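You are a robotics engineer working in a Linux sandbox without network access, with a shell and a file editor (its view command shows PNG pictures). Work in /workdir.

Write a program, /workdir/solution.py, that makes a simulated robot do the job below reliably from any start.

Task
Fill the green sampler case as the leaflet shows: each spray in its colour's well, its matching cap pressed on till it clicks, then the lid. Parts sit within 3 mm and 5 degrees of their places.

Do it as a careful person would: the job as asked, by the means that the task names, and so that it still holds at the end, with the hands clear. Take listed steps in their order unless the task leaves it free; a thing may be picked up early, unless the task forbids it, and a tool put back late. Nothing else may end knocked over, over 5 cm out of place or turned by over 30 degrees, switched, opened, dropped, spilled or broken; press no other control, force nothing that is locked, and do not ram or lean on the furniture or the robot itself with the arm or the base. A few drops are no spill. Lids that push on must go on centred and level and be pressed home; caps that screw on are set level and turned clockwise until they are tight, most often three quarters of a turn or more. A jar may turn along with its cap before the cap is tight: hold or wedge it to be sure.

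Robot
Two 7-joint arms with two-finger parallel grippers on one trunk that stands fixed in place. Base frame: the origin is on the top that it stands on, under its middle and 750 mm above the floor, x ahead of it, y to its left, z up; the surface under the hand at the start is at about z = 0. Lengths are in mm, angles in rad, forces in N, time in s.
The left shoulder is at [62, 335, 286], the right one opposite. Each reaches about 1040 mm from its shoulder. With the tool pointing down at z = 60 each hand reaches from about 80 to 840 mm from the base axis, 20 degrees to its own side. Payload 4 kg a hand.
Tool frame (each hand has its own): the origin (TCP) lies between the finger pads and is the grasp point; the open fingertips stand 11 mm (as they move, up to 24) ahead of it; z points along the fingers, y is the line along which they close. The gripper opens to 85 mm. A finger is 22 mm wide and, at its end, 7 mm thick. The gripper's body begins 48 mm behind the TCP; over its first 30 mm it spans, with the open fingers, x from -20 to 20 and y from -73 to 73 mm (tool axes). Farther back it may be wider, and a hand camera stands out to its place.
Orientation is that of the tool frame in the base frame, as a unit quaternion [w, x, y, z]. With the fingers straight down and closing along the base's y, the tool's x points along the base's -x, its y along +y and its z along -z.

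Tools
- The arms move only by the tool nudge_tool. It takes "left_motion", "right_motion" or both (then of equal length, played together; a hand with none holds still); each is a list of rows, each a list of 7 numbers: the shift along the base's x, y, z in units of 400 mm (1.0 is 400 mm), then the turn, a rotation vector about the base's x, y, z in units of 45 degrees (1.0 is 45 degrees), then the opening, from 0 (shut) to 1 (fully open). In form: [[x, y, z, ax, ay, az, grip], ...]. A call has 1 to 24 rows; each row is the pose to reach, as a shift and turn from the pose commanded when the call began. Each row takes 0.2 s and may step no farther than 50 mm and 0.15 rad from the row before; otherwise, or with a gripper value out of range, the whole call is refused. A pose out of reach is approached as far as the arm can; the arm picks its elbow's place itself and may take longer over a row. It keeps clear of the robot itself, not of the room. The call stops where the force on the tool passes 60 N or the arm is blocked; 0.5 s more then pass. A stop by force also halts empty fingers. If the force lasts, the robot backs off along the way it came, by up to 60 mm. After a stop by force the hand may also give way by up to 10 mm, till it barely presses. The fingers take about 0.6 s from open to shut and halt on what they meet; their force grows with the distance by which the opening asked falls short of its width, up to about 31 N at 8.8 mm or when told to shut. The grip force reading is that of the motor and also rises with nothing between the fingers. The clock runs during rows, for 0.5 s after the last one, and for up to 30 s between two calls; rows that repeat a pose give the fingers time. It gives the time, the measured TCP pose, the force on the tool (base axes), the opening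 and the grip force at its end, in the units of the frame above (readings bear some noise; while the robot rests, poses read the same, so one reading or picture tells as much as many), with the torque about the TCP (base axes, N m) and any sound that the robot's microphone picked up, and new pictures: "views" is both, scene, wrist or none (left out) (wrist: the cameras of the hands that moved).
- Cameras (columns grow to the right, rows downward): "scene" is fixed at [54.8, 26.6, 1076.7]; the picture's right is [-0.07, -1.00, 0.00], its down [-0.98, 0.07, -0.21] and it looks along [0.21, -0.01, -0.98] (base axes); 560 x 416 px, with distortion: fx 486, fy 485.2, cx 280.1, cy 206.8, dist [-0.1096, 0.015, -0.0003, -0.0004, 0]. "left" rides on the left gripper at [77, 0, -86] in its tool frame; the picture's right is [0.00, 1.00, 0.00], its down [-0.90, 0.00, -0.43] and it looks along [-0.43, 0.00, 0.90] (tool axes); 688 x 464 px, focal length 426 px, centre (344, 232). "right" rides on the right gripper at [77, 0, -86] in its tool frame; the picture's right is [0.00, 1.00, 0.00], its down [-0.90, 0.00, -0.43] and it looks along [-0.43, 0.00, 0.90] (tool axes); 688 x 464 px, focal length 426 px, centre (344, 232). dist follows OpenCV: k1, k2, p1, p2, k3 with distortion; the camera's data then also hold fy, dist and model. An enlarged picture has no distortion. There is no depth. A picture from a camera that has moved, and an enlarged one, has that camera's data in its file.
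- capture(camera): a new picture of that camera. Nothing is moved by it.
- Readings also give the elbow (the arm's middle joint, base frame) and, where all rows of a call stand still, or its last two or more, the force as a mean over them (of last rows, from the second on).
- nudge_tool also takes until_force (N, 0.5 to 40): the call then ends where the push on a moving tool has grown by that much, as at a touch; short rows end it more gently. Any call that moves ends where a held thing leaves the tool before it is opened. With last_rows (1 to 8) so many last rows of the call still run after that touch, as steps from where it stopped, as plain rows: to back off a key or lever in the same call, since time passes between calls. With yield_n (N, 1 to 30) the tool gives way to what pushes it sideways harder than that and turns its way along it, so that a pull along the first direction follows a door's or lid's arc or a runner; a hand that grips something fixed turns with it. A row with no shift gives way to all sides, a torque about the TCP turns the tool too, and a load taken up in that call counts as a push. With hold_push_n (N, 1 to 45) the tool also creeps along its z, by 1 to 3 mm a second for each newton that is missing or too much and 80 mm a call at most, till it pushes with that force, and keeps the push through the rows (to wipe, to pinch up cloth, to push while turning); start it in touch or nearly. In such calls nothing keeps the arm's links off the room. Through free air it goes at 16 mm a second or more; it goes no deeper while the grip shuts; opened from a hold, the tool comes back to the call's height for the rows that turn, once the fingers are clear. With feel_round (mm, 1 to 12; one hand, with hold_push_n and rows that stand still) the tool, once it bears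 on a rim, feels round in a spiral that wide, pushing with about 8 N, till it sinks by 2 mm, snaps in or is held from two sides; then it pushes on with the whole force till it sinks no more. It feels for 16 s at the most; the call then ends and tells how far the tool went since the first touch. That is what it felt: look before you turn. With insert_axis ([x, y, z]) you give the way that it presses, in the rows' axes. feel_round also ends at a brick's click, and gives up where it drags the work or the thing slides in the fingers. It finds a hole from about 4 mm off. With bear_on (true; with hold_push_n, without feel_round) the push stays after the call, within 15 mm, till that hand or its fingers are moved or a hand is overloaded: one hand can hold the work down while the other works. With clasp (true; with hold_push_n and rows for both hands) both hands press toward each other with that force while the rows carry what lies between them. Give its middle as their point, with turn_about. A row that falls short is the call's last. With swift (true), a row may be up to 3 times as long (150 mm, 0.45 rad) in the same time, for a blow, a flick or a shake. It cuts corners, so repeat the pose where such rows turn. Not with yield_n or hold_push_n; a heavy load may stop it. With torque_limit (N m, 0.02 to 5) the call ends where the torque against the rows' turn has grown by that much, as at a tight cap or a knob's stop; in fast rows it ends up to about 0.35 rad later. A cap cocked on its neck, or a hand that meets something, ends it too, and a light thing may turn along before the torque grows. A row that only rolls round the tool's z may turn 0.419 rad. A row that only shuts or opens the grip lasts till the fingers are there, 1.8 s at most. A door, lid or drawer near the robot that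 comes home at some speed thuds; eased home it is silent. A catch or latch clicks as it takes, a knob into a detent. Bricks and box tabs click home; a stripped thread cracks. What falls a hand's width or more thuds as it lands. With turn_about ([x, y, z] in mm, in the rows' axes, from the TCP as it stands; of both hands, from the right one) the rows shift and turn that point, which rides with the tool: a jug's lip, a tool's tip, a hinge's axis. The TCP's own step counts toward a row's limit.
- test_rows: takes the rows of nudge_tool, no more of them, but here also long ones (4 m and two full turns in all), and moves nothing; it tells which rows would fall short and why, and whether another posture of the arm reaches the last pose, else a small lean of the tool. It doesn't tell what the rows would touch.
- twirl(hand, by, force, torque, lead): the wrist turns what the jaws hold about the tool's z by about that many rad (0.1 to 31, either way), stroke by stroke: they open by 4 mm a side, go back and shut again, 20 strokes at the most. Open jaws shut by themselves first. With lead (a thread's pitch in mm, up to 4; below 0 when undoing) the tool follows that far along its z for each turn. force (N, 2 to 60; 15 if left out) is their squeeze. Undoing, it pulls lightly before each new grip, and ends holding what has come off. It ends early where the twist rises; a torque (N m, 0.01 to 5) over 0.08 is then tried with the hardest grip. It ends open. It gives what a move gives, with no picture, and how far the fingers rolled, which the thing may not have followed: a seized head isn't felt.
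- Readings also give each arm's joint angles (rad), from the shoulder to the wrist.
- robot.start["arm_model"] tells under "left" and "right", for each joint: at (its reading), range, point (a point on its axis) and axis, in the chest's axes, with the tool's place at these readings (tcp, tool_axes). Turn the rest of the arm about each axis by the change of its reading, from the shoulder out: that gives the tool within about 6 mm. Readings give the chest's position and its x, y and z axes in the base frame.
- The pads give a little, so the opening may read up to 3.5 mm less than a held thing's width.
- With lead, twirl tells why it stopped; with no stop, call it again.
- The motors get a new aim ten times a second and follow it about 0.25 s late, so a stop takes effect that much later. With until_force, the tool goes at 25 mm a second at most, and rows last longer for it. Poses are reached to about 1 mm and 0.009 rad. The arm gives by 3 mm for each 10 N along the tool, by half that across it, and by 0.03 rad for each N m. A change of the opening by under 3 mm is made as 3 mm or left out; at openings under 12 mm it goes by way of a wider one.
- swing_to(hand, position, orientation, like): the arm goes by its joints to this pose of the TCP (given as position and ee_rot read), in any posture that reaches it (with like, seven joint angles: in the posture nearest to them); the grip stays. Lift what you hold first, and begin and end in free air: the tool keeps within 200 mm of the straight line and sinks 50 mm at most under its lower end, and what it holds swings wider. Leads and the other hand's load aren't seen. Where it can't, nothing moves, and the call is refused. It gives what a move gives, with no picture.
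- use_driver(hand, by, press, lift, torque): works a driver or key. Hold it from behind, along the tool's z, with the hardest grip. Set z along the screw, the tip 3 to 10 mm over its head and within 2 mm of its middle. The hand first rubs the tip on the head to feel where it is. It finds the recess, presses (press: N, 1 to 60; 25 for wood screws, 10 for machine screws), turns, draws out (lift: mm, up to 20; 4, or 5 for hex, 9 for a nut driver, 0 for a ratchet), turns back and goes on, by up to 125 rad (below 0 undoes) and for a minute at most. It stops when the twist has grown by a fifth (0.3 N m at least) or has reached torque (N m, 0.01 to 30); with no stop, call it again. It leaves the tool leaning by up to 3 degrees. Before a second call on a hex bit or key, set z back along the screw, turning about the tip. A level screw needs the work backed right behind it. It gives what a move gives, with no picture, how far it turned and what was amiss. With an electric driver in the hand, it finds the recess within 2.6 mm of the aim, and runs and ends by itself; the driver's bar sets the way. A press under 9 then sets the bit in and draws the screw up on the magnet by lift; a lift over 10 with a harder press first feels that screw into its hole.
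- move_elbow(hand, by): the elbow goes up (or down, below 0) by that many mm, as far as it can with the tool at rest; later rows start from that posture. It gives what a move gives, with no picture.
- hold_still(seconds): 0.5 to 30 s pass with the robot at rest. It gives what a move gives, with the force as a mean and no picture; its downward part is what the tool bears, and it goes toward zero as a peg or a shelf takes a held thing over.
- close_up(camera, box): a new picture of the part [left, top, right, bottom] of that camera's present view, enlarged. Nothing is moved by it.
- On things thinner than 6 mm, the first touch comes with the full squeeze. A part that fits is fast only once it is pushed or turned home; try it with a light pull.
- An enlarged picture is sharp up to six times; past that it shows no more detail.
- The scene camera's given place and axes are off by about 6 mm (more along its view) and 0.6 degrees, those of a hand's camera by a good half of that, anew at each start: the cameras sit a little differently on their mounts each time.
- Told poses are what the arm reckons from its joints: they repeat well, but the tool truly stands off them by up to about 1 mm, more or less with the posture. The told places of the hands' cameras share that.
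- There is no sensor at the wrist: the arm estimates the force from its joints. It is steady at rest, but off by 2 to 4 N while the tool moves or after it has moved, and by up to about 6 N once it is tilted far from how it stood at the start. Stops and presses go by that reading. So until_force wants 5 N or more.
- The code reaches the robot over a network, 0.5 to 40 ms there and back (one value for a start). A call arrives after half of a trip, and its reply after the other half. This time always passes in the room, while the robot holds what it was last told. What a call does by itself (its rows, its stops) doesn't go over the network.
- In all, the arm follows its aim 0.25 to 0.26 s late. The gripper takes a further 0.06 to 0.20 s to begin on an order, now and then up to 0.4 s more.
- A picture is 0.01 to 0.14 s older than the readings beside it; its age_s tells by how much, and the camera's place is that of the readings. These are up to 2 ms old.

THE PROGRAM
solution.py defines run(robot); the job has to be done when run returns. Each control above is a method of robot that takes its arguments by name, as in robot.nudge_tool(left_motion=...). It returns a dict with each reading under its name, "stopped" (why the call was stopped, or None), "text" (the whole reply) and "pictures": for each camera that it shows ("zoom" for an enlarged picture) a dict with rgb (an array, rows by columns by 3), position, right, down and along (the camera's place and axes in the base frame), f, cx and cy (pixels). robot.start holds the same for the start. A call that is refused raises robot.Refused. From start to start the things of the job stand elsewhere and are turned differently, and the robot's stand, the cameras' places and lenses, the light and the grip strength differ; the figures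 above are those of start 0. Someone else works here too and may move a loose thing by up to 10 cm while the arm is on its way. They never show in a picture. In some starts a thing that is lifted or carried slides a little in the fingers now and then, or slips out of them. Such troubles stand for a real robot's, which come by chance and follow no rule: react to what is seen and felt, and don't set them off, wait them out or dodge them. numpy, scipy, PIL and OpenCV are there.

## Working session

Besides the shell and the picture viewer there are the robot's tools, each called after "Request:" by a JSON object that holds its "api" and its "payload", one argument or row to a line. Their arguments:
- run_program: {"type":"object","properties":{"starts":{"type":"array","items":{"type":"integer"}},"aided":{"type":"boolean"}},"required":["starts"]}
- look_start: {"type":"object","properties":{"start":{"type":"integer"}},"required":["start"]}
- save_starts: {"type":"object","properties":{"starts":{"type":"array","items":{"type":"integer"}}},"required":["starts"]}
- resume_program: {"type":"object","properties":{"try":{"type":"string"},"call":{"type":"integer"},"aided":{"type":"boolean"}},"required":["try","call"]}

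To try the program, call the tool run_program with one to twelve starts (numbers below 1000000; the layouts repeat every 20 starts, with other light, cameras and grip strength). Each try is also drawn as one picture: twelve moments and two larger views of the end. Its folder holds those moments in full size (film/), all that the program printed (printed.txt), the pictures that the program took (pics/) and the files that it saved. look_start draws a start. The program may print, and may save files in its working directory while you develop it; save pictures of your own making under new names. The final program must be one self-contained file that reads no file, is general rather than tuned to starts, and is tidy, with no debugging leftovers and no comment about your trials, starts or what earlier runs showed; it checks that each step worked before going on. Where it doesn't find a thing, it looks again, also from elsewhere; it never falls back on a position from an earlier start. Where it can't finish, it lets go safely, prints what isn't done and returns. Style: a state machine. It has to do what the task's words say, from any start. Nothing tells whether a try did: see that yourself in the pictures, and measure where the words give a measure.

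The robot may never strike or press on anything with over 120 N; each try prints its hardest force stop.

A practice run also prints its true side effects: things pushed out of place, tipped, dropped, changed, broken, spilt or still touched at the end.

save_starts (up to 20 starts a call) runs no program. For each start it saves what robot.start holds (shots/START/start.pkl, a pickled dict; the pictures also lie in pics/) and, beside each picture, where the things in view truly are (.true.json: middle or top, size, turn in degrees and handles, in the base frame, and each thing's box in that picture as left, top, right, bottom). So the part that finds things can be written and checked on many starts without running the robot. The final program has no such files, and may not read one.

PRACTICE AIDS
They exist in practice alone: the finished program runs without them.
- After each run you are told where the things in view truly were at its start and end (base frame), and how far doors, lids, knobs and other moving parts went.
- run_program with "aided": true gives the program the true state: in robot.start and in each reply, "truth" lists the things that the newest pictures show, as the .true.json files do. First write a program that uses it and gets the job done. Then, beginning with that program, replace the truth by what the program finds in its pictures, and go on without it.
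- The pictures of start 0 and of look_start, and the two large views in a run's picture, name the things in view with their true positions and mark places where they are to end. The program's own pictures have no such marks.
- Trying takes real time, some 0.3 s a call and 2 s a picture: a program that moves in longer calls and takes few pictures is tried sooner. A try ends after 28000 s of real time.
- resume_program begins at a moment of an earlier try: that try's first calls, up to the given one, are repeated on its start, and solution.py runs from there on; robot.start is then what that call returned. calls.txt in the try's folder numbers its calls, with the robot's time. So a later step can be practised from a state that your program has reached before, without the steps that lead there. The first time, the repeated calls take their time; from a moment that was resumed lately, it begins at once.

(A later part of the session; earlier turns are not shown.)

```bash
cd /workdir && cat src/b_parts.py && cat src/d_things.py
```

```text
# --------------------------------------------------------------------------- the hand and solids

NOMINAL_MOUNT = shift(77.0, 0.0, -85.6) @ turn(Y, -25.48) @ turn(Z, 90)
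DOWN = turn(Y, 180)
OPEN = 85.0

COLOURS = ("yellow", "pink", "purple", "blue", "orange")


def fingertip(gap):
    """How far the fingertips stand ahead of the TCP."""
    return 11.4 + 54.0 * (np.sqrt(1 - ((gap / 2 - 5.1) / 57.15) ** 2) - 0.755)


def hand_hulls(gap):
    """Corner points of the convex pieces of both fingers, in the tool frame."""
    tip, y = fingertip(gap), gap / 2
    pad = [(s * x, y + t, tip - z) for t in (0, 7) for s in (1, -1) for x, z in ((11, 38), (11, 3), (10, 1), (8, 0))]
    back = [(x, y + t, tip + z) for x in (-7.5, 7.5) for t, z in ((7, -5), (11, -5), (14, -12), (15, -42), (0, -42))]
    links = [(x, b, c) for x in (-16, 16) for b, c in
             ((y + 1, tip - 42), (y + 27, tip - 42), (66 + gap / 11, -70), (66 + gap / 11, -92), (6, -92))]
    return [np.array(piece, float) * (1, s, 1) for piece in (pad, back, links) for s in (1, -1)]


def hand_balls(gap):
    """The hand as balls (x, y, z, radius) in the tool frame; fine ones at the fingertips."""
    tip, y = fingertip(gap), gap / 2
    border = [(x, tip - 1) for x in (-7, -3.5, 0, 3.5, 7)]
    border += [(x, tip - z) for x in (-10, 10) for z in (1, 4, 7, 11, 15, 20, 25, 31, 37)]
    balls = [(x, y + t, z, 1.0) for x, z in border for t in (1, 3.5, 6)]
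    balls += [(x, y + 4, tip - z, 4.0) for x in (-4, 4) for z in (6, 14, 22, 30)]
    balls += [(x, y + 10, tip - z, 4.0) for x in (-4, 4) for z in (10, 16, 22, 28, 34)]
    for s in np.linspace(0, 1, 5):
        balls += [(x, (y + 18) * (1 - s) + (57 + gap / 11) * s, (tip - 49) * (1 - s) - 78 * s, 9.0) for x in (-7, 7)]
        balls += [(x, (y + 8) * (1 - s) + 14 * s, (tip - 46) * (1 - s) - 78 * s, 8.0) for x in (-12, 12)]
    balls += [(0, 14, -68, 20), (0, 28, -90, 22), (-42, 8, -101, 16), (-42, 8, -116, 16), (86, 6, -104, 19),
              (55, 0, -120, 10), (66, 28, -158, 21), (66, 0, -158, 21)]
    balls = np.array(balls, float)
    wrist = [(0, 0, -z, 41) for z in (122, 150, 180, 210, 240)] + [(0, 0, -z, 52) for z in (275, 310)]
    return np.vstack([balls, balls * (1, -1, 1, 1), wrist])


class Solid:
    """A box or a cylinder about the middle of a frame, for keeping clear of."""

    def __init__(self, frame, size, round_=False):
        self.frame, self.half, self.round = frame, np.asarray(size, float) / 2, round_

    def distance(self, points):
        x, y, z = (np.abs(points @ axis - self.frame[:3, 3] @ axis) for axis in self.frame[:3, :3].T)
        over = [np.sqrt(x * x + y * y) - self.half[0]] if self.round else [x - self.half[0], y - self.half[1]]
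        over.append(z - self.half[2])
        return np.sqrt(sum(np.maximum(a, 0) ** 2 for a in over)) + np.minimum(functools.reduce(np.maximum, over), 0)

    def blocks(self, points, eye):
        """Which of the points it hides from the eye."""
        start, end = apply(inv(self.frame), points), apply(inv(self.frame), eye)
        crossings = np.array([(s * self.half - start) / (end - start + 1e-9) for s in (-1, 1)])
        enters, leaves = crossings.min(0).max(-1), crossings.max(0).min(-1)
        return (enters < leaves) & (leaves > 0) & (enters < 1)

    def corners(self):
        if self.round:
            ring = np.linspace(0, 2 * np.pi, 24, endpoint=False)
            local = np.array([(np.cos(a), np.sin(a), z) for a in ring for z in (-1, 1)])
        else:
            local = grid((-1, 1), (-1, 1), (-1, 1))
        return apply(self.frame, local * self.half)

    def balls(self):
        radius = min(self.half.min(), 8.0)
        spans = [np.linspace(radius - h, h - radius, 1 + int(np.ceil(2 * (h - radius) / 12))) for h in self.half]
        points = apply(self.frame, grid(*spans))
        return np.c_[points, np.full(len(points), radius)]


def clearance(balls, frames, solids):
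    """For each frame, the least distance of the balls, given in that frame, from the solids."""
    frames = np.reshape(frames, (-1, 4, 4))
    least = np.full(len(frames), 60.0)
    for group in filter(len, (balls[balls[:, 3] <= 5], balls[balls[:, 3] > 5])):
        points = group[:, :3] @ frames[:, :3, :3].transpose(0, 2, 1) + frames[:, None, :3, 3]
        centres, spread = points.mean(1), (norm(group[:, :3] - group[:, :3].mean(0), axis=1) + group[:, 3]).max()
        for solid in solids:
            near = solid.distance(centres) - spread < least
            if near.any():
                least[near] = np.minimum(least[near], (solid.distance(points[near]) - group[:, 3]).min(1))
    return least


TABLE = Solid(shift(0, 0, -100), (4000, 4000, 200))
FIXTURES = [Solid(shift(830, 0, 500), (200, 4000, 2000)),       # the wall behind the table
            Solid(shift(0, 0, 550), (70, 70, 1100), True),      # the trunk, its foot and its plate
            Solid(shift(0, 0, 45), (104, 104, 90), True),
            Solid(shift(0, 0, 94), (140, 62, 24)),
            Solid(shift(60, 330, 170), (98, 98, 340), True),    # the bases of the arms
            Solid(shift(60, -330, 170), (98, 98, 340), True)]


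# --------------------------------------------------------------------------- the things of the job


def probes_at(points, mark, weight, normals=(0, 0, 0)):
    points = np.reshape(points, (-1, 3))
    return np.c_[points, np.broadcast_to(normals, points.shape), np.tile((mark, weight), (len(points), 1))]


def circle(count):
    turns = np.arange(count) * 2 * np.pi / count
    return np.c_[np.cos(turns), np.sin(turns), np.zeros(count)]


def cone(distance, slant, count=4):
    """Offsets of one length all round the vertical, at a slant from it."""
    return list(distance * (np.cos(np.radians(slant)) * Z + np.sin(np.radians(slant)) * circle(count)))


def box_outline(size, eye):
    """The edges of a box that stand against the background."""
    half, edges = size / 2, []
    for i, j, k in ((0, 1, 2), (1, 2, 0), (2, 0, 1)):
        for a, b in grid((-1, 1), (-1, 1)):
            if (a * eye[j] > half[j]) != (b * eye[k] > half[k]):
                middle, run = half * (a * np.eye(3)[j] + b * np.eye(3)[k]), (half[i] - 1.5) * np.eye(3)[i]
                edges.append(segment(middle - run, middle + run, -unit(middle), GREEN, 3.0))
    return np.vstack(edges)


def flanks(radius, low, high, eye, mark):
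    """The two lines along which a cylinder about z stands against the background."""
    bearing, spread = np.arctan2(eye[1], eye[0]), np.arccos(min(1.0, radius / max(norm(eye[:2]), 1e-6)))
    outs = [np.array([np.cos(a), np.sin(a), 0]) for a in (bearing - spread, bearing + spread)]
    edges = np.vstack([segment(radius * out + low * Z, radius * out + high * Z, -out, mark, 0.8) for out in outs])
    return edges if spread > 0.9 else edges[:0]


def arc(radius, z, eye, side, mark, *faces):
    """The part of a circle about z where each face (radial, axial, least cosine) turns to the eye."""
    outs = circle(int(7 * radius))
    points = radius * outs + z * Z
    sight, keep = unit(eye - points), np.ones(len(outs), bool)
    for radial, axial, least in faces:
        keep &= (unit(radial * outs + axial * Z) * sight).sum(1) > least
    return np.c_[points, np.cross(Z, outs), side[0] * outs + side[1] * Z, np.full(len(outs), mark)][keep]


def rim(radius, z, eye, mark, face, other):
    """The part of the corner between two faces of a round thing that stands against the background."""
    side = -unit(np.add(face, other))
    return np.vstack([arc(radius, z, eye, side, mark, (*a, 0.0), (-b[0], -b[1], 0.0))
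                      for a, b in ((face, other), (other, face))])


class Thing:
    """Something on the table: its looks, its bulk and where it was last seen.

    The frame is at its middle. Coarse probes find it; its edges then give the exact pose.
    """

    name, size, round = "", np.zeros(3), False
    mark, step, yaws = GREEN, 8.0, range(0, 180, 9)
    slack, reaches, restarts, enough = (6, 6, 1, 1, 1, 4), (8, 5, 3, 2, 1), (), 0.9
    held_reaches, held_share = (4, 2.5, 1.5, 1, 0.6, 0.4), 0.65
    oriented = True  # whether it is known which end is which

    def __init__(self):
        self.frame, self.seen = shift(330, 0, 0), False

    @property
    def place(self):
        return self.frame[:3, 3]

    def solid(self, frame=None):
        return Solid(self.frame if frame is None else frame, self.size, self.round)

    def solids(self):
        return [self.solid()]

    def width(self, hold):
        """Its size between the fingers when the tool has this pose in its frame."""
        closing = np.abs(hold[:3, 1])
        return round(self.size @ (norm(closing[:2]), 0, closing[2])) if self.round else self.size[np.argmax(closing)]

    def lies(self):
        return abs(self.frame[2, 2]) < 0.7

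    def aspects(self):
        """Its frames that differ only by symmetry; the x of a round thing that lies points up."""
        if not self.round:
            return [self.frame]
        return [along(self.place, self.frame[:3, 2])] if self.lies() else [self.frame @ spin for spin in spins()]

    def attitudes(self):
        """The ways in which it can be set down on a floor at z = 0."""
        ways = [shift(z=self.size[2] / 2)] + [shift(z=self.size[0] / 2) @ turn(Y, -90)] * self.round
        return [spin @ way for way in ways for spin in spins(30)]

    def held_edges(self, eye, _gap):
        return self.edges(eye)

    def shows_in(self, _view, _frame):
        """Whether the view has its colour at that pose; edges that are marked by a colour need no such proof."""
        return True

    def in_hand(self, grip, view, gap):
        """Its pose between the pads, where it may have slid or swivelled; None if it is not seen."""
        slides = grid(np.arange(-12, 13, 3), (0,), np.arange(-12, 13, 3), (0,), (0, -0.12, 0.12, -0.25, 0.25), (0,))
        sizes = norm(slides * (1, 1, 1, 1, 25, 1), axis=1)
        centred, best = moved(grip, -grip[1, 3] * Y), (None, 0.0)
        order, least_tries = np.argsort(sizes), 0
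        for tried, i in enumerate([order[0], *order]):
            reaches = self.held_reaches if tried else self.held_reaches[-2:] * 2
            frame, share, seen = fit(lambda eye: self.held_edges(eye, gap), nudged(centred, slides[i]), [view],
                                     (4, 0.3, 4, 0.4, 6, 0.6), reaches)
            merit, slid = share - sizes[i] / 100, norm(frame[:3, 3] - centred[:3, 3])
            plausible = share > self.held_share and seen > 25 and slid < 0.55 * self.size.max()
            if plausible and merit > best[1] and self.shows_in(view, frame):
                best, least_tries = (frame, merit), 60 * (slid > 2)
            if best[1] > max(0.95 - tried / 100, 0.75) and tried >= least_tries:
                break
        return best[0]

    def spots(self, views, z):
        """The places at a height that show this thing's mark in some view."""
        found = [view.at_height(np.argwhere((view.tints[..., self.mark] > 0.5) & (view.hidden == 0))[::2, ::-1], z)
                 for view in views]
        cells = np.unique(np.round(np.vstack(found)[:, :2] / self.step), axis=0) * self.step
        cells = cells[np.all((cells > (30, -430)) & (cells < (730, 620)), 1)]
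        return np.c_[cells, np.zeros(len(cells))]

    def resting(self, views, board, attitudes, height):
        """Frames in these attitudes, that high over the table and over the board, where the views suggest."""
        for floor, margin in ((0, -3), (Board.TOP, 3)):
            spots = self.spots(views, floor + height)
            yield arranged(spots[board.floor(spots, margin) == floor] + (floor + height) * Z, attitudes)

    def guesses(self, views, board):
        """Families of frames to try, each with the merit that one of them has to reach."""
        upright = self.resting(views, board, [turn(Z, yaw) for yaw in self.yaws], self.size[2] / 2)
        return [(frames, self.enough) for frames in upright]

    def refine(self, frame, views, slack=None):
        """The pose near this one that suits the views best, the share of its edges that show, and its merit."""
        slack = slack or self.slack
        first = fit(self.edges, frame, views, slack, self.reaches)
        again = [fit(self.edges, moved(start, apply(turn(Z, heading(start)), (*by, 0))), views, slack, self.reaches[2:])
                 for start in (frame, first[0]) for by in self.restarts if first[1] < 0.95]
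        frame, share, seen = max([first] + again, key=lambda result: result[1])
        return frame, share * (seen >= 25), (share + probe(self.probes, frame[None], views)[0]) * (seen >= 25)

    def find(self, views, board):
        """The pose that suits the views best and how well it does; or None and 0."""
        nudges = grid(*[np.linspace(-self.step, self.step, 5)] * 2, (0,))
        best = None, 0.0
        for frames, enough in self.guesses(views, board):
            scores = [probe(self.probes, frames[i:i + 2000], views) for i in range(0, len(frames), 2000)]
            for guess in peaks(frames, np.concatenate([[]] + scores), min(self.size[1], 25), 2 if self.round else 6):
                near = arranged(nudges + guess[:3, 3], [turn(Z, a * self.yaws.step) @ pose(guess[:3, :3])
                                                        for a in np.linspace(-0.6, 0.6, 5)])
                frame, _, merit = self.refine(near[np.argmax(probe(self.probes, near, views))], views)
                if merit > max(best[1], enough):
                    best = frame, merit
        return best


class Board(Thing):
    """The grey board with its wooden rim; x runs from its left end to its right."""

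    TOP, GREY = 9.0, (130, 122, 111)
    name, size, yaws = "board", np.array([680.0, 265.0, TOP]), range(-102, -77)
    slack = (6, 6, 0.3, 0.05, 0.05, 1)
    probes = np.vstack([probes_at(rectangle(4.5 * Z, 336 - inset, 128.5 - inset, 1, ANY, 12, 40)[:, :3], WOOD, weight)
                        for inset, weight in ((0, 1), (10, -0.5))])

    def guesses(self, views, board):
        places = grid(np.arange(220, 400, 6), np.arange(-70, 140, 7), (4.5,))
        return [(arranged(places, [turn(Z, yaw) for yaw in self.yaws]), 0.8)]

    def edges(self, _eye):
        return rectangle(4.5 * Z, 332, 124.5, 1, WOOD, spacing=6)

    def rings(self):
        """The middles of the wooden rings that the sprays stand in."""
        return apply(self.frame, grid(-108.2 - 48 * np.arange(5), (-57.4,), (10.5,)))

    def screen(self):
        """What it hides behind it, without the things that lie on it."""
        return self.solid(moved(self.frame, -2 * Z))

    def solids(self):
        return [self.solid()] + [Solid(shift(*ring), (28, 28, 12), True) for ring in self.rings()]

    def floor(self, points, margin=0.0):
        """The height of what lies under these points."""
        local = np.abs(apply(inv(self.frame), points)[..., :2])
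        return self.TOP * np.all(local <= self.size[:2] / 2 + margin, -1)


class Leaflet(Thing):
    """The sheet that leans back on its stand; the frame is at the middle of its foot, x to the back."""

    SHEET = turn(Y, 27)
    name, size, yaws, step = "leaflet", np.array([12.0, 420.0, 297.0]), range(-12, 13, 3), 10.0
    slack = (8, 8, 0.3, 0.1, 0.5, 2)
    probes = np.vstack([probes_at(apply(turn(Y, 27), grid((0,), ys, zs)), GREEN, weight) for ys, zs, weight in (
        ((-185, -130, -70), (58, 80), 1), ((-35, 20, 85), (55, 90), 1), ((120, 185), (65, 78), 1),
        ((-185, -130, -70), (38, 101), -1), ((-205, -53, 101, 206), (60, 80), -1),
        ((-150, -50, 50, 150), (8, -12), -1))])

    def guesses(self, views, board):
        places = grid(np.arange(400, 600, 6), np.arange(-180, 200, 8), (0,))
        return [(arranged(places, [turn(Z, yaw) for yaw in self.yaws]), 1.0)]

    def edges(self, _eye):
        up = self.SHEET[:3, 2]
        return np.vstack([segment(-208 * Y, 208 * Y, up, LIGHT, 6)] + [
            segment(210 * s * Y, 210 * s * Y + 200 * up, -s * Y, ANY, 6) for s in (1, -1)])

    def solid(self, frame=None):
        return Solid(self.frame @ self.SHEET @ shift(4, 0, 148.5), self.size + (0, 8, 4))

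    def solids(self):
        return [self.solid()] + [Solid(self.frame @ shift(x, 0, z / 2), (2 * (195 - x), 428, z))
                                 for x, z in ((115, 75), (135, 150), (160, 240))]


class Case(Thing):
    name, size = "case", np.array([178.0, 50.0, 32.0])
    slack, restarts = (6, 6, 0.4, 0.1, 0.2, 4), ((4, 0), (-4, 0), (0, 3), (0, -3))
    probes = np.vstack([probes_at(grid((-82, -40, 0, 40, 82), (-18, 18), (-14, 16)), GREEN, 1),
                        probes_at(grid((-80, -30, 30, 80), (-33, 33), (-16, 16)), GREEN, -1),
                        probes_at(grid((-97, 97), (-15, 15), (-16, 16)), GREEN, -1)])

    def edges(self, eye):
        return box_outline(self.size, eye)


class Lid(Thing):
    name, size, enough = "lid", np.array([178.0, 50.0, 70.0]), 1.15
    slack, restarts = (6, 6, 2, 4, 4, 4), ((7.5, 0), (-7.5, 0), (15, 0), (-15, 0), (0, 7), (0, -7))
    probes = np.vstack([probes_at(grid((-70, -35, 0, 35, 70), (-9, 9), (35,)), GREEN, 1),
                        probes_at(grid((-82, -50, 50, 82), (-18, 18), (-33,)), GREEN, 1),
                        probes_at(grid((-80, -30, 30, 80), (-33, 33), (-35, 35)), GREEN, -1),
                        probes_at(grid((-97, 97), (-15, 15), (-35, 35)), GREEN, -1)])

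    def top_edges(self, _eye):
        """Both sides of the gold line."""
        return np.vstack([rectangle(35 * Z, 81.35 + 0.7 * s, 18 + 0.7 * s, -s, LIGHT, 2.5) for s in (1, -1)])

    def edges(self, eye):
        return np.vstack([box_outline(self.size, eye), self.top_edges(eye)])

    def held_edges(self, eye, gap):
        """It gets a little narrower in a grip."""
        return self.edges(eye) * np.r_[1, (gap + 0.3) / self.size[1], np.ones(8)]


class Insert(Thing):
    """The foam block; x runs from the yellow well to the orange one."""

    PITCH, WELL_FLOOR = 32.0, -3.0
    name, size, mark, step, yaws = "insert", np.array([170.8, 42.8, 46.0]), 2, 4.0, range(0, 360, 6)
    slack, reaches, enough = (4, 4, 2, 5, 5, 3), (5, 4, 3, 2, 1, 1), 0.7
    probes = np.vstack([probes_at(grid((-6, 6), (-15, 15), (23,)) + 32 * (i - 2) * X, i, 1) for i in range(5)])

    def guesses(self, views, board):
        """It stands on the table or the board, or has come to rest on the rim of the case."""
        attitudes = [turn(Z, yaw) @ shift(y=15) for yaw in self.yaws]
        return [(arranged(self.spots(views, z + 23) + z * Z, attitudes), self.enough) for z in (29, 46, 63)]

    def edges(self, _eye):
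        return np.vstack([rectangle((self.PITCH * (i - 2), y, 23), 11.03, 3.72, -1, i, 1.2, 1.5)
                          for i in range(5) for y in (15.13, -15.13)])

    def held_edges(self, eye, gap):
        """The whole block gets narrower in a grip."""
        return self.edges(eye) * np.r_[1, (gap + 0.2) / self.size[1], np.ones(8)]

    def seat(self, mark):
        """The pose of a spray in its well."""
        return self.frame @ shift(self.PITCH * (mark - 2), 0, self.WELL_FLOOR + 35)


class Spray(Thing):
    """z runs from its foot to its head."""

    BANDS = ((-20.0, -3.4), (8.0, 15.0))
    size, round, step, yaws = np.array([16.0, 16.0, 70.0]), True, 3.0, range(0, 360, 10)
    slack, reaches, restarts = (3, 3, 0.5, 0.5, 0.5, 4), (2, 1.5, 1, 0.6), 2 * circle(4)[:, :2]

    def __init__(self, mark):
        super().__init__()
        self.mark, self.name = mark, f"{COLOURS[mark]} spray"
        outs = circle(10)
        self.probes = np.vstack(
            [probes_at(8 * outs + z * Z, mark, weight, outs) for z, weight in ((-15, 1), (-8, 1), (11.5, 1), (2.3, -1))]
            + [probes_at(5.8 * outs + 22 * Z, GOLD, 0.5, outs), probes_at(35 * Z, mark, -4),
               probes_at(12 * outs - 8 * Z, mark, -0.3)])

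    def guesses(self, views, board):
        standing = arranged(self.spots(views, Board.TOP + 25) + (Board.TOP + 35) * Z, [np.eye(4)])
        lying = self.resting(views, board, [turn(Z, yaw) @ turn(Y, 90) @ shift(z=12) for yaw in self.yaws], 8)
        ringed = arranged(board.rings() + 29 * Z, [np.eye(4)])
        return [(ringed, 0.55), (standing, self.enough)] + [(frames, 1.05) for frames in lying]

    def edges(self, eye):
        side = (1, 0, 0.25)
        edges = [flanks(5.85, 18, 25.5, eye, GOLD), flanks(5, 27, 33.5, eye, ANY),
                 rim(5, 34.2, eye, ANY, (1, 0), (1, 1)), rim(4.2, 35, eye, ANY, (1, 1), (0, 1)),
                 arc(5.85, 17, eye, (0, 1), GOLD, side)]
        for low, high in self.BANDS:
            edges += [flanks(8, low + 0.5, high - 0.5, eye, self.mark), arc(8, low, eye, (0, 1), self.mark, side),
                      arc(8, high, eye, (0, -1), self.mark, side)]
        return np.vstack(edges)

    def solids(self):
        return [Solid(self.frame @ shift(z=-9), (16, 16, 52), True),
                Solid(self.frame @ shift(z=26), (11.7, 11.7, 18), True)]

    def crown(self):
        """The pose of its cap when that is on."""
        return self.frame @ shift(z=28)


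class Cap(Thing):
    """z runs from its open end to its closed one."""

    size, round, step, yaws = np.array([17.0, 17.0, 22.0]), True, 2.5, range(0, 180, 15)
    slack, reaches, restarts, enough = (3, 3, 0.3, 0.3, 0.3, 10), (3, 2, 1, 0.6, 0.6), 2 * circle(4)[:, :2], 0.75
    held_reaches, held_share, oriented = (1.5, 1, 0.6, 0.4, 0.3), 0.78, False

    def __init__(self, mark):
        super().__init__()
        self.mark, self.name = mark, f"{COLOURS[mark]} cap"
        outs = circle(6)
        self.probes = np.vstack([probes_at(r * outs + z * s * Z, mark, weight) for s in (1, -1)
                                 for r, z, weight in ((6.5, 9, 1), (11.5, 7, -1), (5, 14, -1))])

    def guesses(self, views, board):
        lying = self.resting(views, board, [turn(Z, yaw) @ turn(Y, 90) for yaw in self.yaws], 8.5)
        return [(frames, self.enough) for frames in (*lying, *self.resting(views, board, [np.eye(4)], 11))]

    def outline(self, eye, mark):
        return np.vstack([flanks(8.5, -10.5, 9.5, eye, mark), rim(8.5, -11, eye, mark, (0, -1), (1, 0)),
                          rim(8.5, 10, eye, mark, (1, 0), (1, 1)), rim(7.5, 11, eye, mark, (1, 1), (0, 1))])

    def edges(self, eye):
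        """Its glossy side may mirror the table, so plain edges count as well as coloured ones."""
        return np.vstack([self.outline(eye, self.mark), self.outline(eye, ANY)])

    def held_edges(self, eye, gap):
        """The pads shade its colour and mostly hide its flanks; its rim and chamfer still show."""
        if gap > self.size[0] + 1.5 or abs(unit(eye)[2]) > 0.85:
            return self.outline(eye, ANY)
        side = (1, 0, 0.25)
        return np.vstack([arc(radius, z, eye, (0, 1), ANY, side, *faces)
                          for radius, z, *faces in ((8.5, -11), (8.5, 10), (7.5, 11, (1, 1, 0.2)))])

    def shows_in(self, view, frame):
        covered = view.outline(self.solid(frame).corners()) > view.hidden
        return view.tints[covered, self.mark].sum() > 0.08 * covered.sum()

    def bore_contrast(self, view, frame):
        """How much the view differs inside and outside of the bore's edge."""
        rgb = cv2.GaussianBlur(view.rgb, (0, 0), 1.5)
        rings = (view.project(apply(frame, radius * circle(96) - 11 * Z)) for radius in (4.5, 6.9))
        inside, outside = (view.read(rgb, ring).reshape(12, 8, 3).mean(1) for ring in rings)
        return np.median(norm(inside - outside, axis=1) / (norm(inside + outside, axis=1) / 2 + 15))

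    def orient(self, view, margin):
        """Turns its frame the right way round, by whether the end that the view shows has a bore.

        It counts as oriented only if the contrast is off the limit by that margin.
        """
        facing = self.frame if self.frame[:3, 2] @ (view.eye - self.place) < 0 else self.frame @ turn(X, 180)
        facing, away = (fit(self.edges, frame, [view], self.slack, (1, 0.6, 0.4))[0]
                        for frame in (facing, facing @ turn(X, 180)))
        excess = self.bore_contrast(view, facing) - 0.17
        self.frame = facing if excess > 0 else away
        self.oriented = angle(facing[:3, 2], self.place - view.eye) < 75 and abs(excess) > margin
```

```bash
cd /workdir && cat src/h_plan.py src/f_scene.py && ls runs/051_start126 && cat runs/051_start126/printed.txt && ls runs/051_start126/pics | tail -60 | tr '\n' ' '
```

```text
# --------------------------------------------------------------------------- choosing arms and poses

Plan = collections.namedtuple("Plan", "cost arm aspect hold rest")  # rest: where the thing is set down first, if at all


class Planner:
    """Chooses among the arms, holds and poses. With doubt, other choices than the best get their turn."""

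    AWKWARD = 4.5  # the cost from which a detour is preferred

    def __init__(self, scene, arms):
        self.scene, self.arms = scene, arms
        self.idle = {arm: other.model.solids(other.model.posture(other.parking)[0], 15)
                     for arm, other in zip(arms, arms[::-1])}
        self.doubt, self.dice = 0.0, np.random.default_rng(0)
        self.shunned = []  # arms and tool poses that have led to trouble

    def rate(self, arm, frames, gap, obstacles, closed=None):
        """How awkward and tight each pose is, or inf; where the fingers close, the way down to it counts too."""
        frames, shut = np.reshape(frames, (-1, 4, 4)), hand_balls(closed or gap)
        balls, obstacles = np.vstack([hand_balls(gap), shut]), obstacles + self.idle[arm]
        shut[:, 3] += 8 * (shut[:, 3] > 5)
        balls[:, 3] += 4 * (balls[:, 3] >= 10)
        floors = [TABLE, Solid(self.scene.board.frame, self.scene.board.size + (6, 6, 0))]
        room = np.where(clearance(np.vstack([balls, shut]), frames, floors) > -0.8, np.inf, 0)
        for z in (0, 8, 20, 40, 70):
            left = room > 1.5
            room[left] = np.minimum(room[left], clearance(balls, shift(z=z) @ frames[left], obstacles))
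        costs = np.full(len(frames), np.inf)
        for i in np.flatnonzero(room > 1.5):
            joints, cost = arm.model.posture(frames[i])
            way_up = between(frames[i], moved(frames[i], (110 if closed else 10) * Z))
            if (np.isfinite(cost) and arm.model.trace(joints, way_up)
                    and clearance(arm.model.link_balls(joints), np.eye(4), obstacles + [TABLE])[0] > 15):
                failures = sum(other is arm and norm(difference(frame, frames[i]) * (1, 1, 1, 60, 60, 60)) < 25
                               for other, frame in self.shunned)
                costs[i] = cost + 3 / room[i] + self.AWKWARD * failures
        return costs + np.maximum(-arm.side * frames[:, 1, 3], 0) / 400 + self.doubt * self.dice.random(len(frames))

    def taking(self, step, arm, frames, hold):
        width = step.thing.width(np.reshape(hold, (-1, 4, 4))[0])
        return self.rate(arm, frames @ hold, width + step.spare, self.scene.obstacles(step.thing), width)

    def goal(self, step, arm, hold):
        """The best of a step's goals for this hold, and its cost."""
        goals, width, obstacles = step.goals(), step.thing.width(hold), self.scene.obstacles(step.thing, step.base)
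        costs = self.rate(arm, np.array(goals) @ hold, width + RELEASE / 3, obstacles, width)
        return goals[np.argmin(costs)], costs.min()

    def takes(self, step, options):
        """For options (arm, hold, cost), the plans that can take the thing where it lies."""
        aspects, plans = np.array(step.thing.aspects()), []
        for (arm, _), alike in itertools.groupby(options, lambda option: (option[0], step.thing.width(option[1]))):
            _, holds, extras = zip(*alike)
            costs = self.taking(step, arm, aspects, np.array(holds)[:, None]).reshape(len(holds), -1)
            plans += [Plan(extra + row.min(), arm, aspects[np.argmin(row)], hold, None)
                      for hold, extra, row in zip(holds, extras, costs)]
        return sorted((plan for plan in plans if np.isfinite(plan.cost)), key=lambda plan: plan.cost)

    def plan(self, step, working):
        """How to take a step's thing: to its place, else to a rest from which it can go there, else into the open."""
        def options(holds):
            return [(arm, hold, cost + 0.3 * (arm is not working)) for arm in self.arms for hold, cost in holds]

        placing = [(arm, hold, cost + self.goal(step, arm, hold)[1]) for arm, hold, cost in options(step.holds())]
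        placing = [option for option in placing if np.isfinite(option[2])]
        if not placing:
            raise Trouble(f"no hand reaches the place of the {step.thing.name}")
        direct = self.takes(step, placing)
        if direct and direct[0].cost < min(option[2] for option in placing) + self.AWKWARD:
            return direct[0]
        batches = self.scene.rests(step.thing, step.base.place)
        for holds, dearest, stranded in ((step.handling_holds, self.AWKWARD, np.inf), (step.clearing_holds, np.inf, 9)):
            plans = [plan for plan in self.takes(step, options(holds())) if plan.cost < dearest]
            for rests, plan in itertools.product(batches, plans[:8]):
                costs = self.taking(step, plan.arm, rests, plan.hold)
                rests, costs = rests[np.isfinite(costs)], costs[np.isfinite(costs)]
                onward = [cost + self.taking(step, arm, rests, hold) for arm, hold, cost in placing]
                costs += np.minimum(np.min(onward, 0), stranded)
                if np.isfinite(costs).any():
                    return plan._replace(rest=rests[np.argmin(costs)])
        if not direct:
            raise Trouble(f"no hand can take the {step.thing.name}")
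        return direct[0]

    def rest(self, step, arm):
        """A free place where the arm can set down what it holds, as it holds it; at worst a little above one."""
        for height, rests in itertools.product((0, 4, 8, 14), self.scene.rests(step.thing, arm.load[:3, 3])):
            rests = shift(z=height) @ rests
            costs = self.taking(step, arm, rests, inv(arm.grip))
            if np.isfinite(costs).any():
                return rests[np.argmin(costs)]
        raise Trouble(f"there is no place to set the {step.thing.name} down")

    def viewpoints(self, step, arm, goal):
        """Poses from which the arm that holds a step's thing can look at the base."""
        ground = self.scene.ground()
        hover = arm.hover(goal @ inv(arm.grip), ground)
        frames = np.array([arm.hover(moved(hover @ shift(x, y), up * Z), ground) for x, y, up in step.viewpoints])
        free = np.isfinite(self.rate(arm, frames, arm.gap, self.scene.obstacles()))
        free &= clearance(arm.balls(), frames, self.scene.obstacles()) > 10
        return list(frames[free][:step.looks]) or [hover]

    def lookout(self, arms, point, offsets):
        """An arm and a pose whose camera looks at a point from one of the offsets; the first arm is preferred."""
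        aims = [along(point + offset, -offset) @ spin for offset in offsets for spin in spins(30)]
        options = []
        for arm in arms:
            frames = np.reshape(aims, (-1, 4, 4)) @ inv(arm.mount)
            costs = self.rate(arm, frames, OPEN, self.scene.obstacles() + [LOOSE]) + 0.3 * (arm is not arms[0])
            costs += [angle(frame[:3, 2], -Z) / 40 + norm(difference(arm.pose, frame)[3:]) / 4 for frame in frames]
            options += [(cost, arm, frame) for cost, frame in zip(costs, frames) if np.isfinite(cost)]
        return min(options, key=lambda option: option[0])[1:] if options else None


# --------------------------------------------------------------------------- the scene

LOOSE = Solid(shift(400, 0, 41), (800, 1400, 82))  # where a loose thing may stand unseen
BACK = Solid(shift(620, 0, 135), (340, 700, 270))  # where the leaflet may stand until it is found


class Scene:
    """All things and where they were last seen."""

    def __init__(self):
        self.board, self.leaflet, self.lid, self.case, self.insert = Board(), Leaflet(), Lid(), Case(), Insert()
        self.sprays, self.caps = [Spray(mark) for mark in range(5)], [Cap(mark) for mark in range(5)]
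        self.parts = [self.lid, self.case, self.insert] + self.sprays + self.caps
        self.packed = [self.case]  # the case and what it holds, which move as one

    def group(self, thing):
        return self.packed if thing in self.packed else [thing]

    def anchor(self, thing):
        """The part by which a thing's group is found."""
        return self.group(thing)[:2][-1]

    def known(self, *but):
        return [thing for thing in [self.leaflet] + self.parts if thing.seen and thing not in but]

    def obstacles(self, *but):
        return FIXTURES + self.board.solids()[1:] + [solid for thing in self.known(*but) for solid in thing.solids()]

    def screens(self, thing):
        """What may hide a thing."""
        return [solid for solid in self.obstacles(thing) + [self.board.screen()] if solid.distance(thing.place) > 0]

    def ground(self):
        """What a hand has to be above to move freely."""
        return [LOOSE] + [solid for thing in self.known(self.leaflet) for solid in thing.solids()]

    def lose(self, thing):
        for member in self.group(thing):
            member.seen = False

    def move(self, thing, frame):
        """Notes a new pose; the anchor takes its group along."""
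        members = self.group(thing) if thing is self.anchor(thing) else [thing]
        change = (level(frame[:3, 3], heading(frame)) if len(members) > 1 else frame) @ inv(thing.frame)
        for member in members:
            member.frame, member.seen = change @ member.frame, True

    def see(self, thing, views, guesses=None, slack=None):
        """Measures a thing near where it was, or near the guesses; says whether it is there."""
        fits = [thing.refine(guess, views, slack) for guess in guesses or [thing.frame]]
        frame, share, merit = max(fits, key=lambda found: found[2])
        there = merit > thing.enough or share > 0.6
        if there:
            self.move(thing, frame)
        return there

    def seek(self, thing, views):
        """Looks for a thing anywhere in the views; says whether it was found."""
        others = self.known(thing, self.case if thing is self.insert else None)
        alike = [other.solid() for other in others if not other.round or other.mark == thing.mark]
        frame, _ = thing.find([view.steep().without(alike) for view in views], self.board)
        if frame is not None:
            self.move(thing, frame)
            thing.oriented = type(thing).oriented
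        return frame is not None

    def rests(self, thing, near):
        """Batches of poses at free and even places where a thing may be set down, the handiest first."""
        frames = arranged(grid(range(200, 441, 40), range(-360, 401, 40), (0,)), thing.attitudes())
        outline = Solid(np.eye(4), thing.size + 24).corners()
        floors = self.board.floor(outline @ frames[:, :3, :3].transpose(0, 2, 1) + frames[:, None, :3, 3])
        frames[:, 2, 3] += floors[:, 0]
        lost = [part.solid() for part in self.parts if not part.seen and part is not thing]
        room = clearance(thing.solid(np.eye(4)).balls(), frames, self.obstacles(thing) + lost)
        fit_for_use = (np.ptp(floors, axis=1) == 0) & (room > 25)
        cost = np.where(fit_for_use, norm(frames[:, :3, 3] - near, axis=1) - 4 * room, np.inf)
        frames = frames[np.argsort(cost)[:np.isfinite(cost).sum()]]
        return [frames[i:i + 120] for i in range(0, len(frames), 120)]
calls.txt
film
film.png
pics
printed.txt
solution.py
Trouble: the pink cap is not where it was.
Trouble: the right arm could not rise (stopped in row 8 (right hand): the held thing left the tool; the commanded pose is now the measured one).
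Trouble: the right arm stopped short (stopped in row 24 (right hand): the held thing left the tool; the commanded pose is now the measured one).
Trouble: the orange cap is not to be found.
Trouble: the orange cap is not to be found.
Trouble: the orange cap is not to be found.
Not in place: orange cap, lid.
495_left.json 495_left.png 498_left.json 498_left.png 500_left.json 500_left.png 502_left.json 502_left.png 507_right.json 507_right.png 512_right.json 512_right.png 514_right.json 514_right.png 516_right.json 516_right.png 518_right.json 518_right.png 520_right.json 520_right.png 528_left.json 528_left.png 534_right.json 534_right.png 536_right.json 536_right.png 541_left.json 541_left.png 545_left.json 545_left.png 549_left.json 549_left.png 550_left.json 550_left.png 558_right.json 558_right.png 565_left.json 565_left.png 567_left.json 567_left.png 572_left.json 572_left.png 580_right.json 580_right.png 583_right.json 583_right.png 587_right.json 587_right.png 592_left.json 592_left.png 596_left.json 596_left.png 602_right.json 602_right.png 604_right.json 604_right.png 608_left.json 608_left.png 610_left.json 610_left.png 
```

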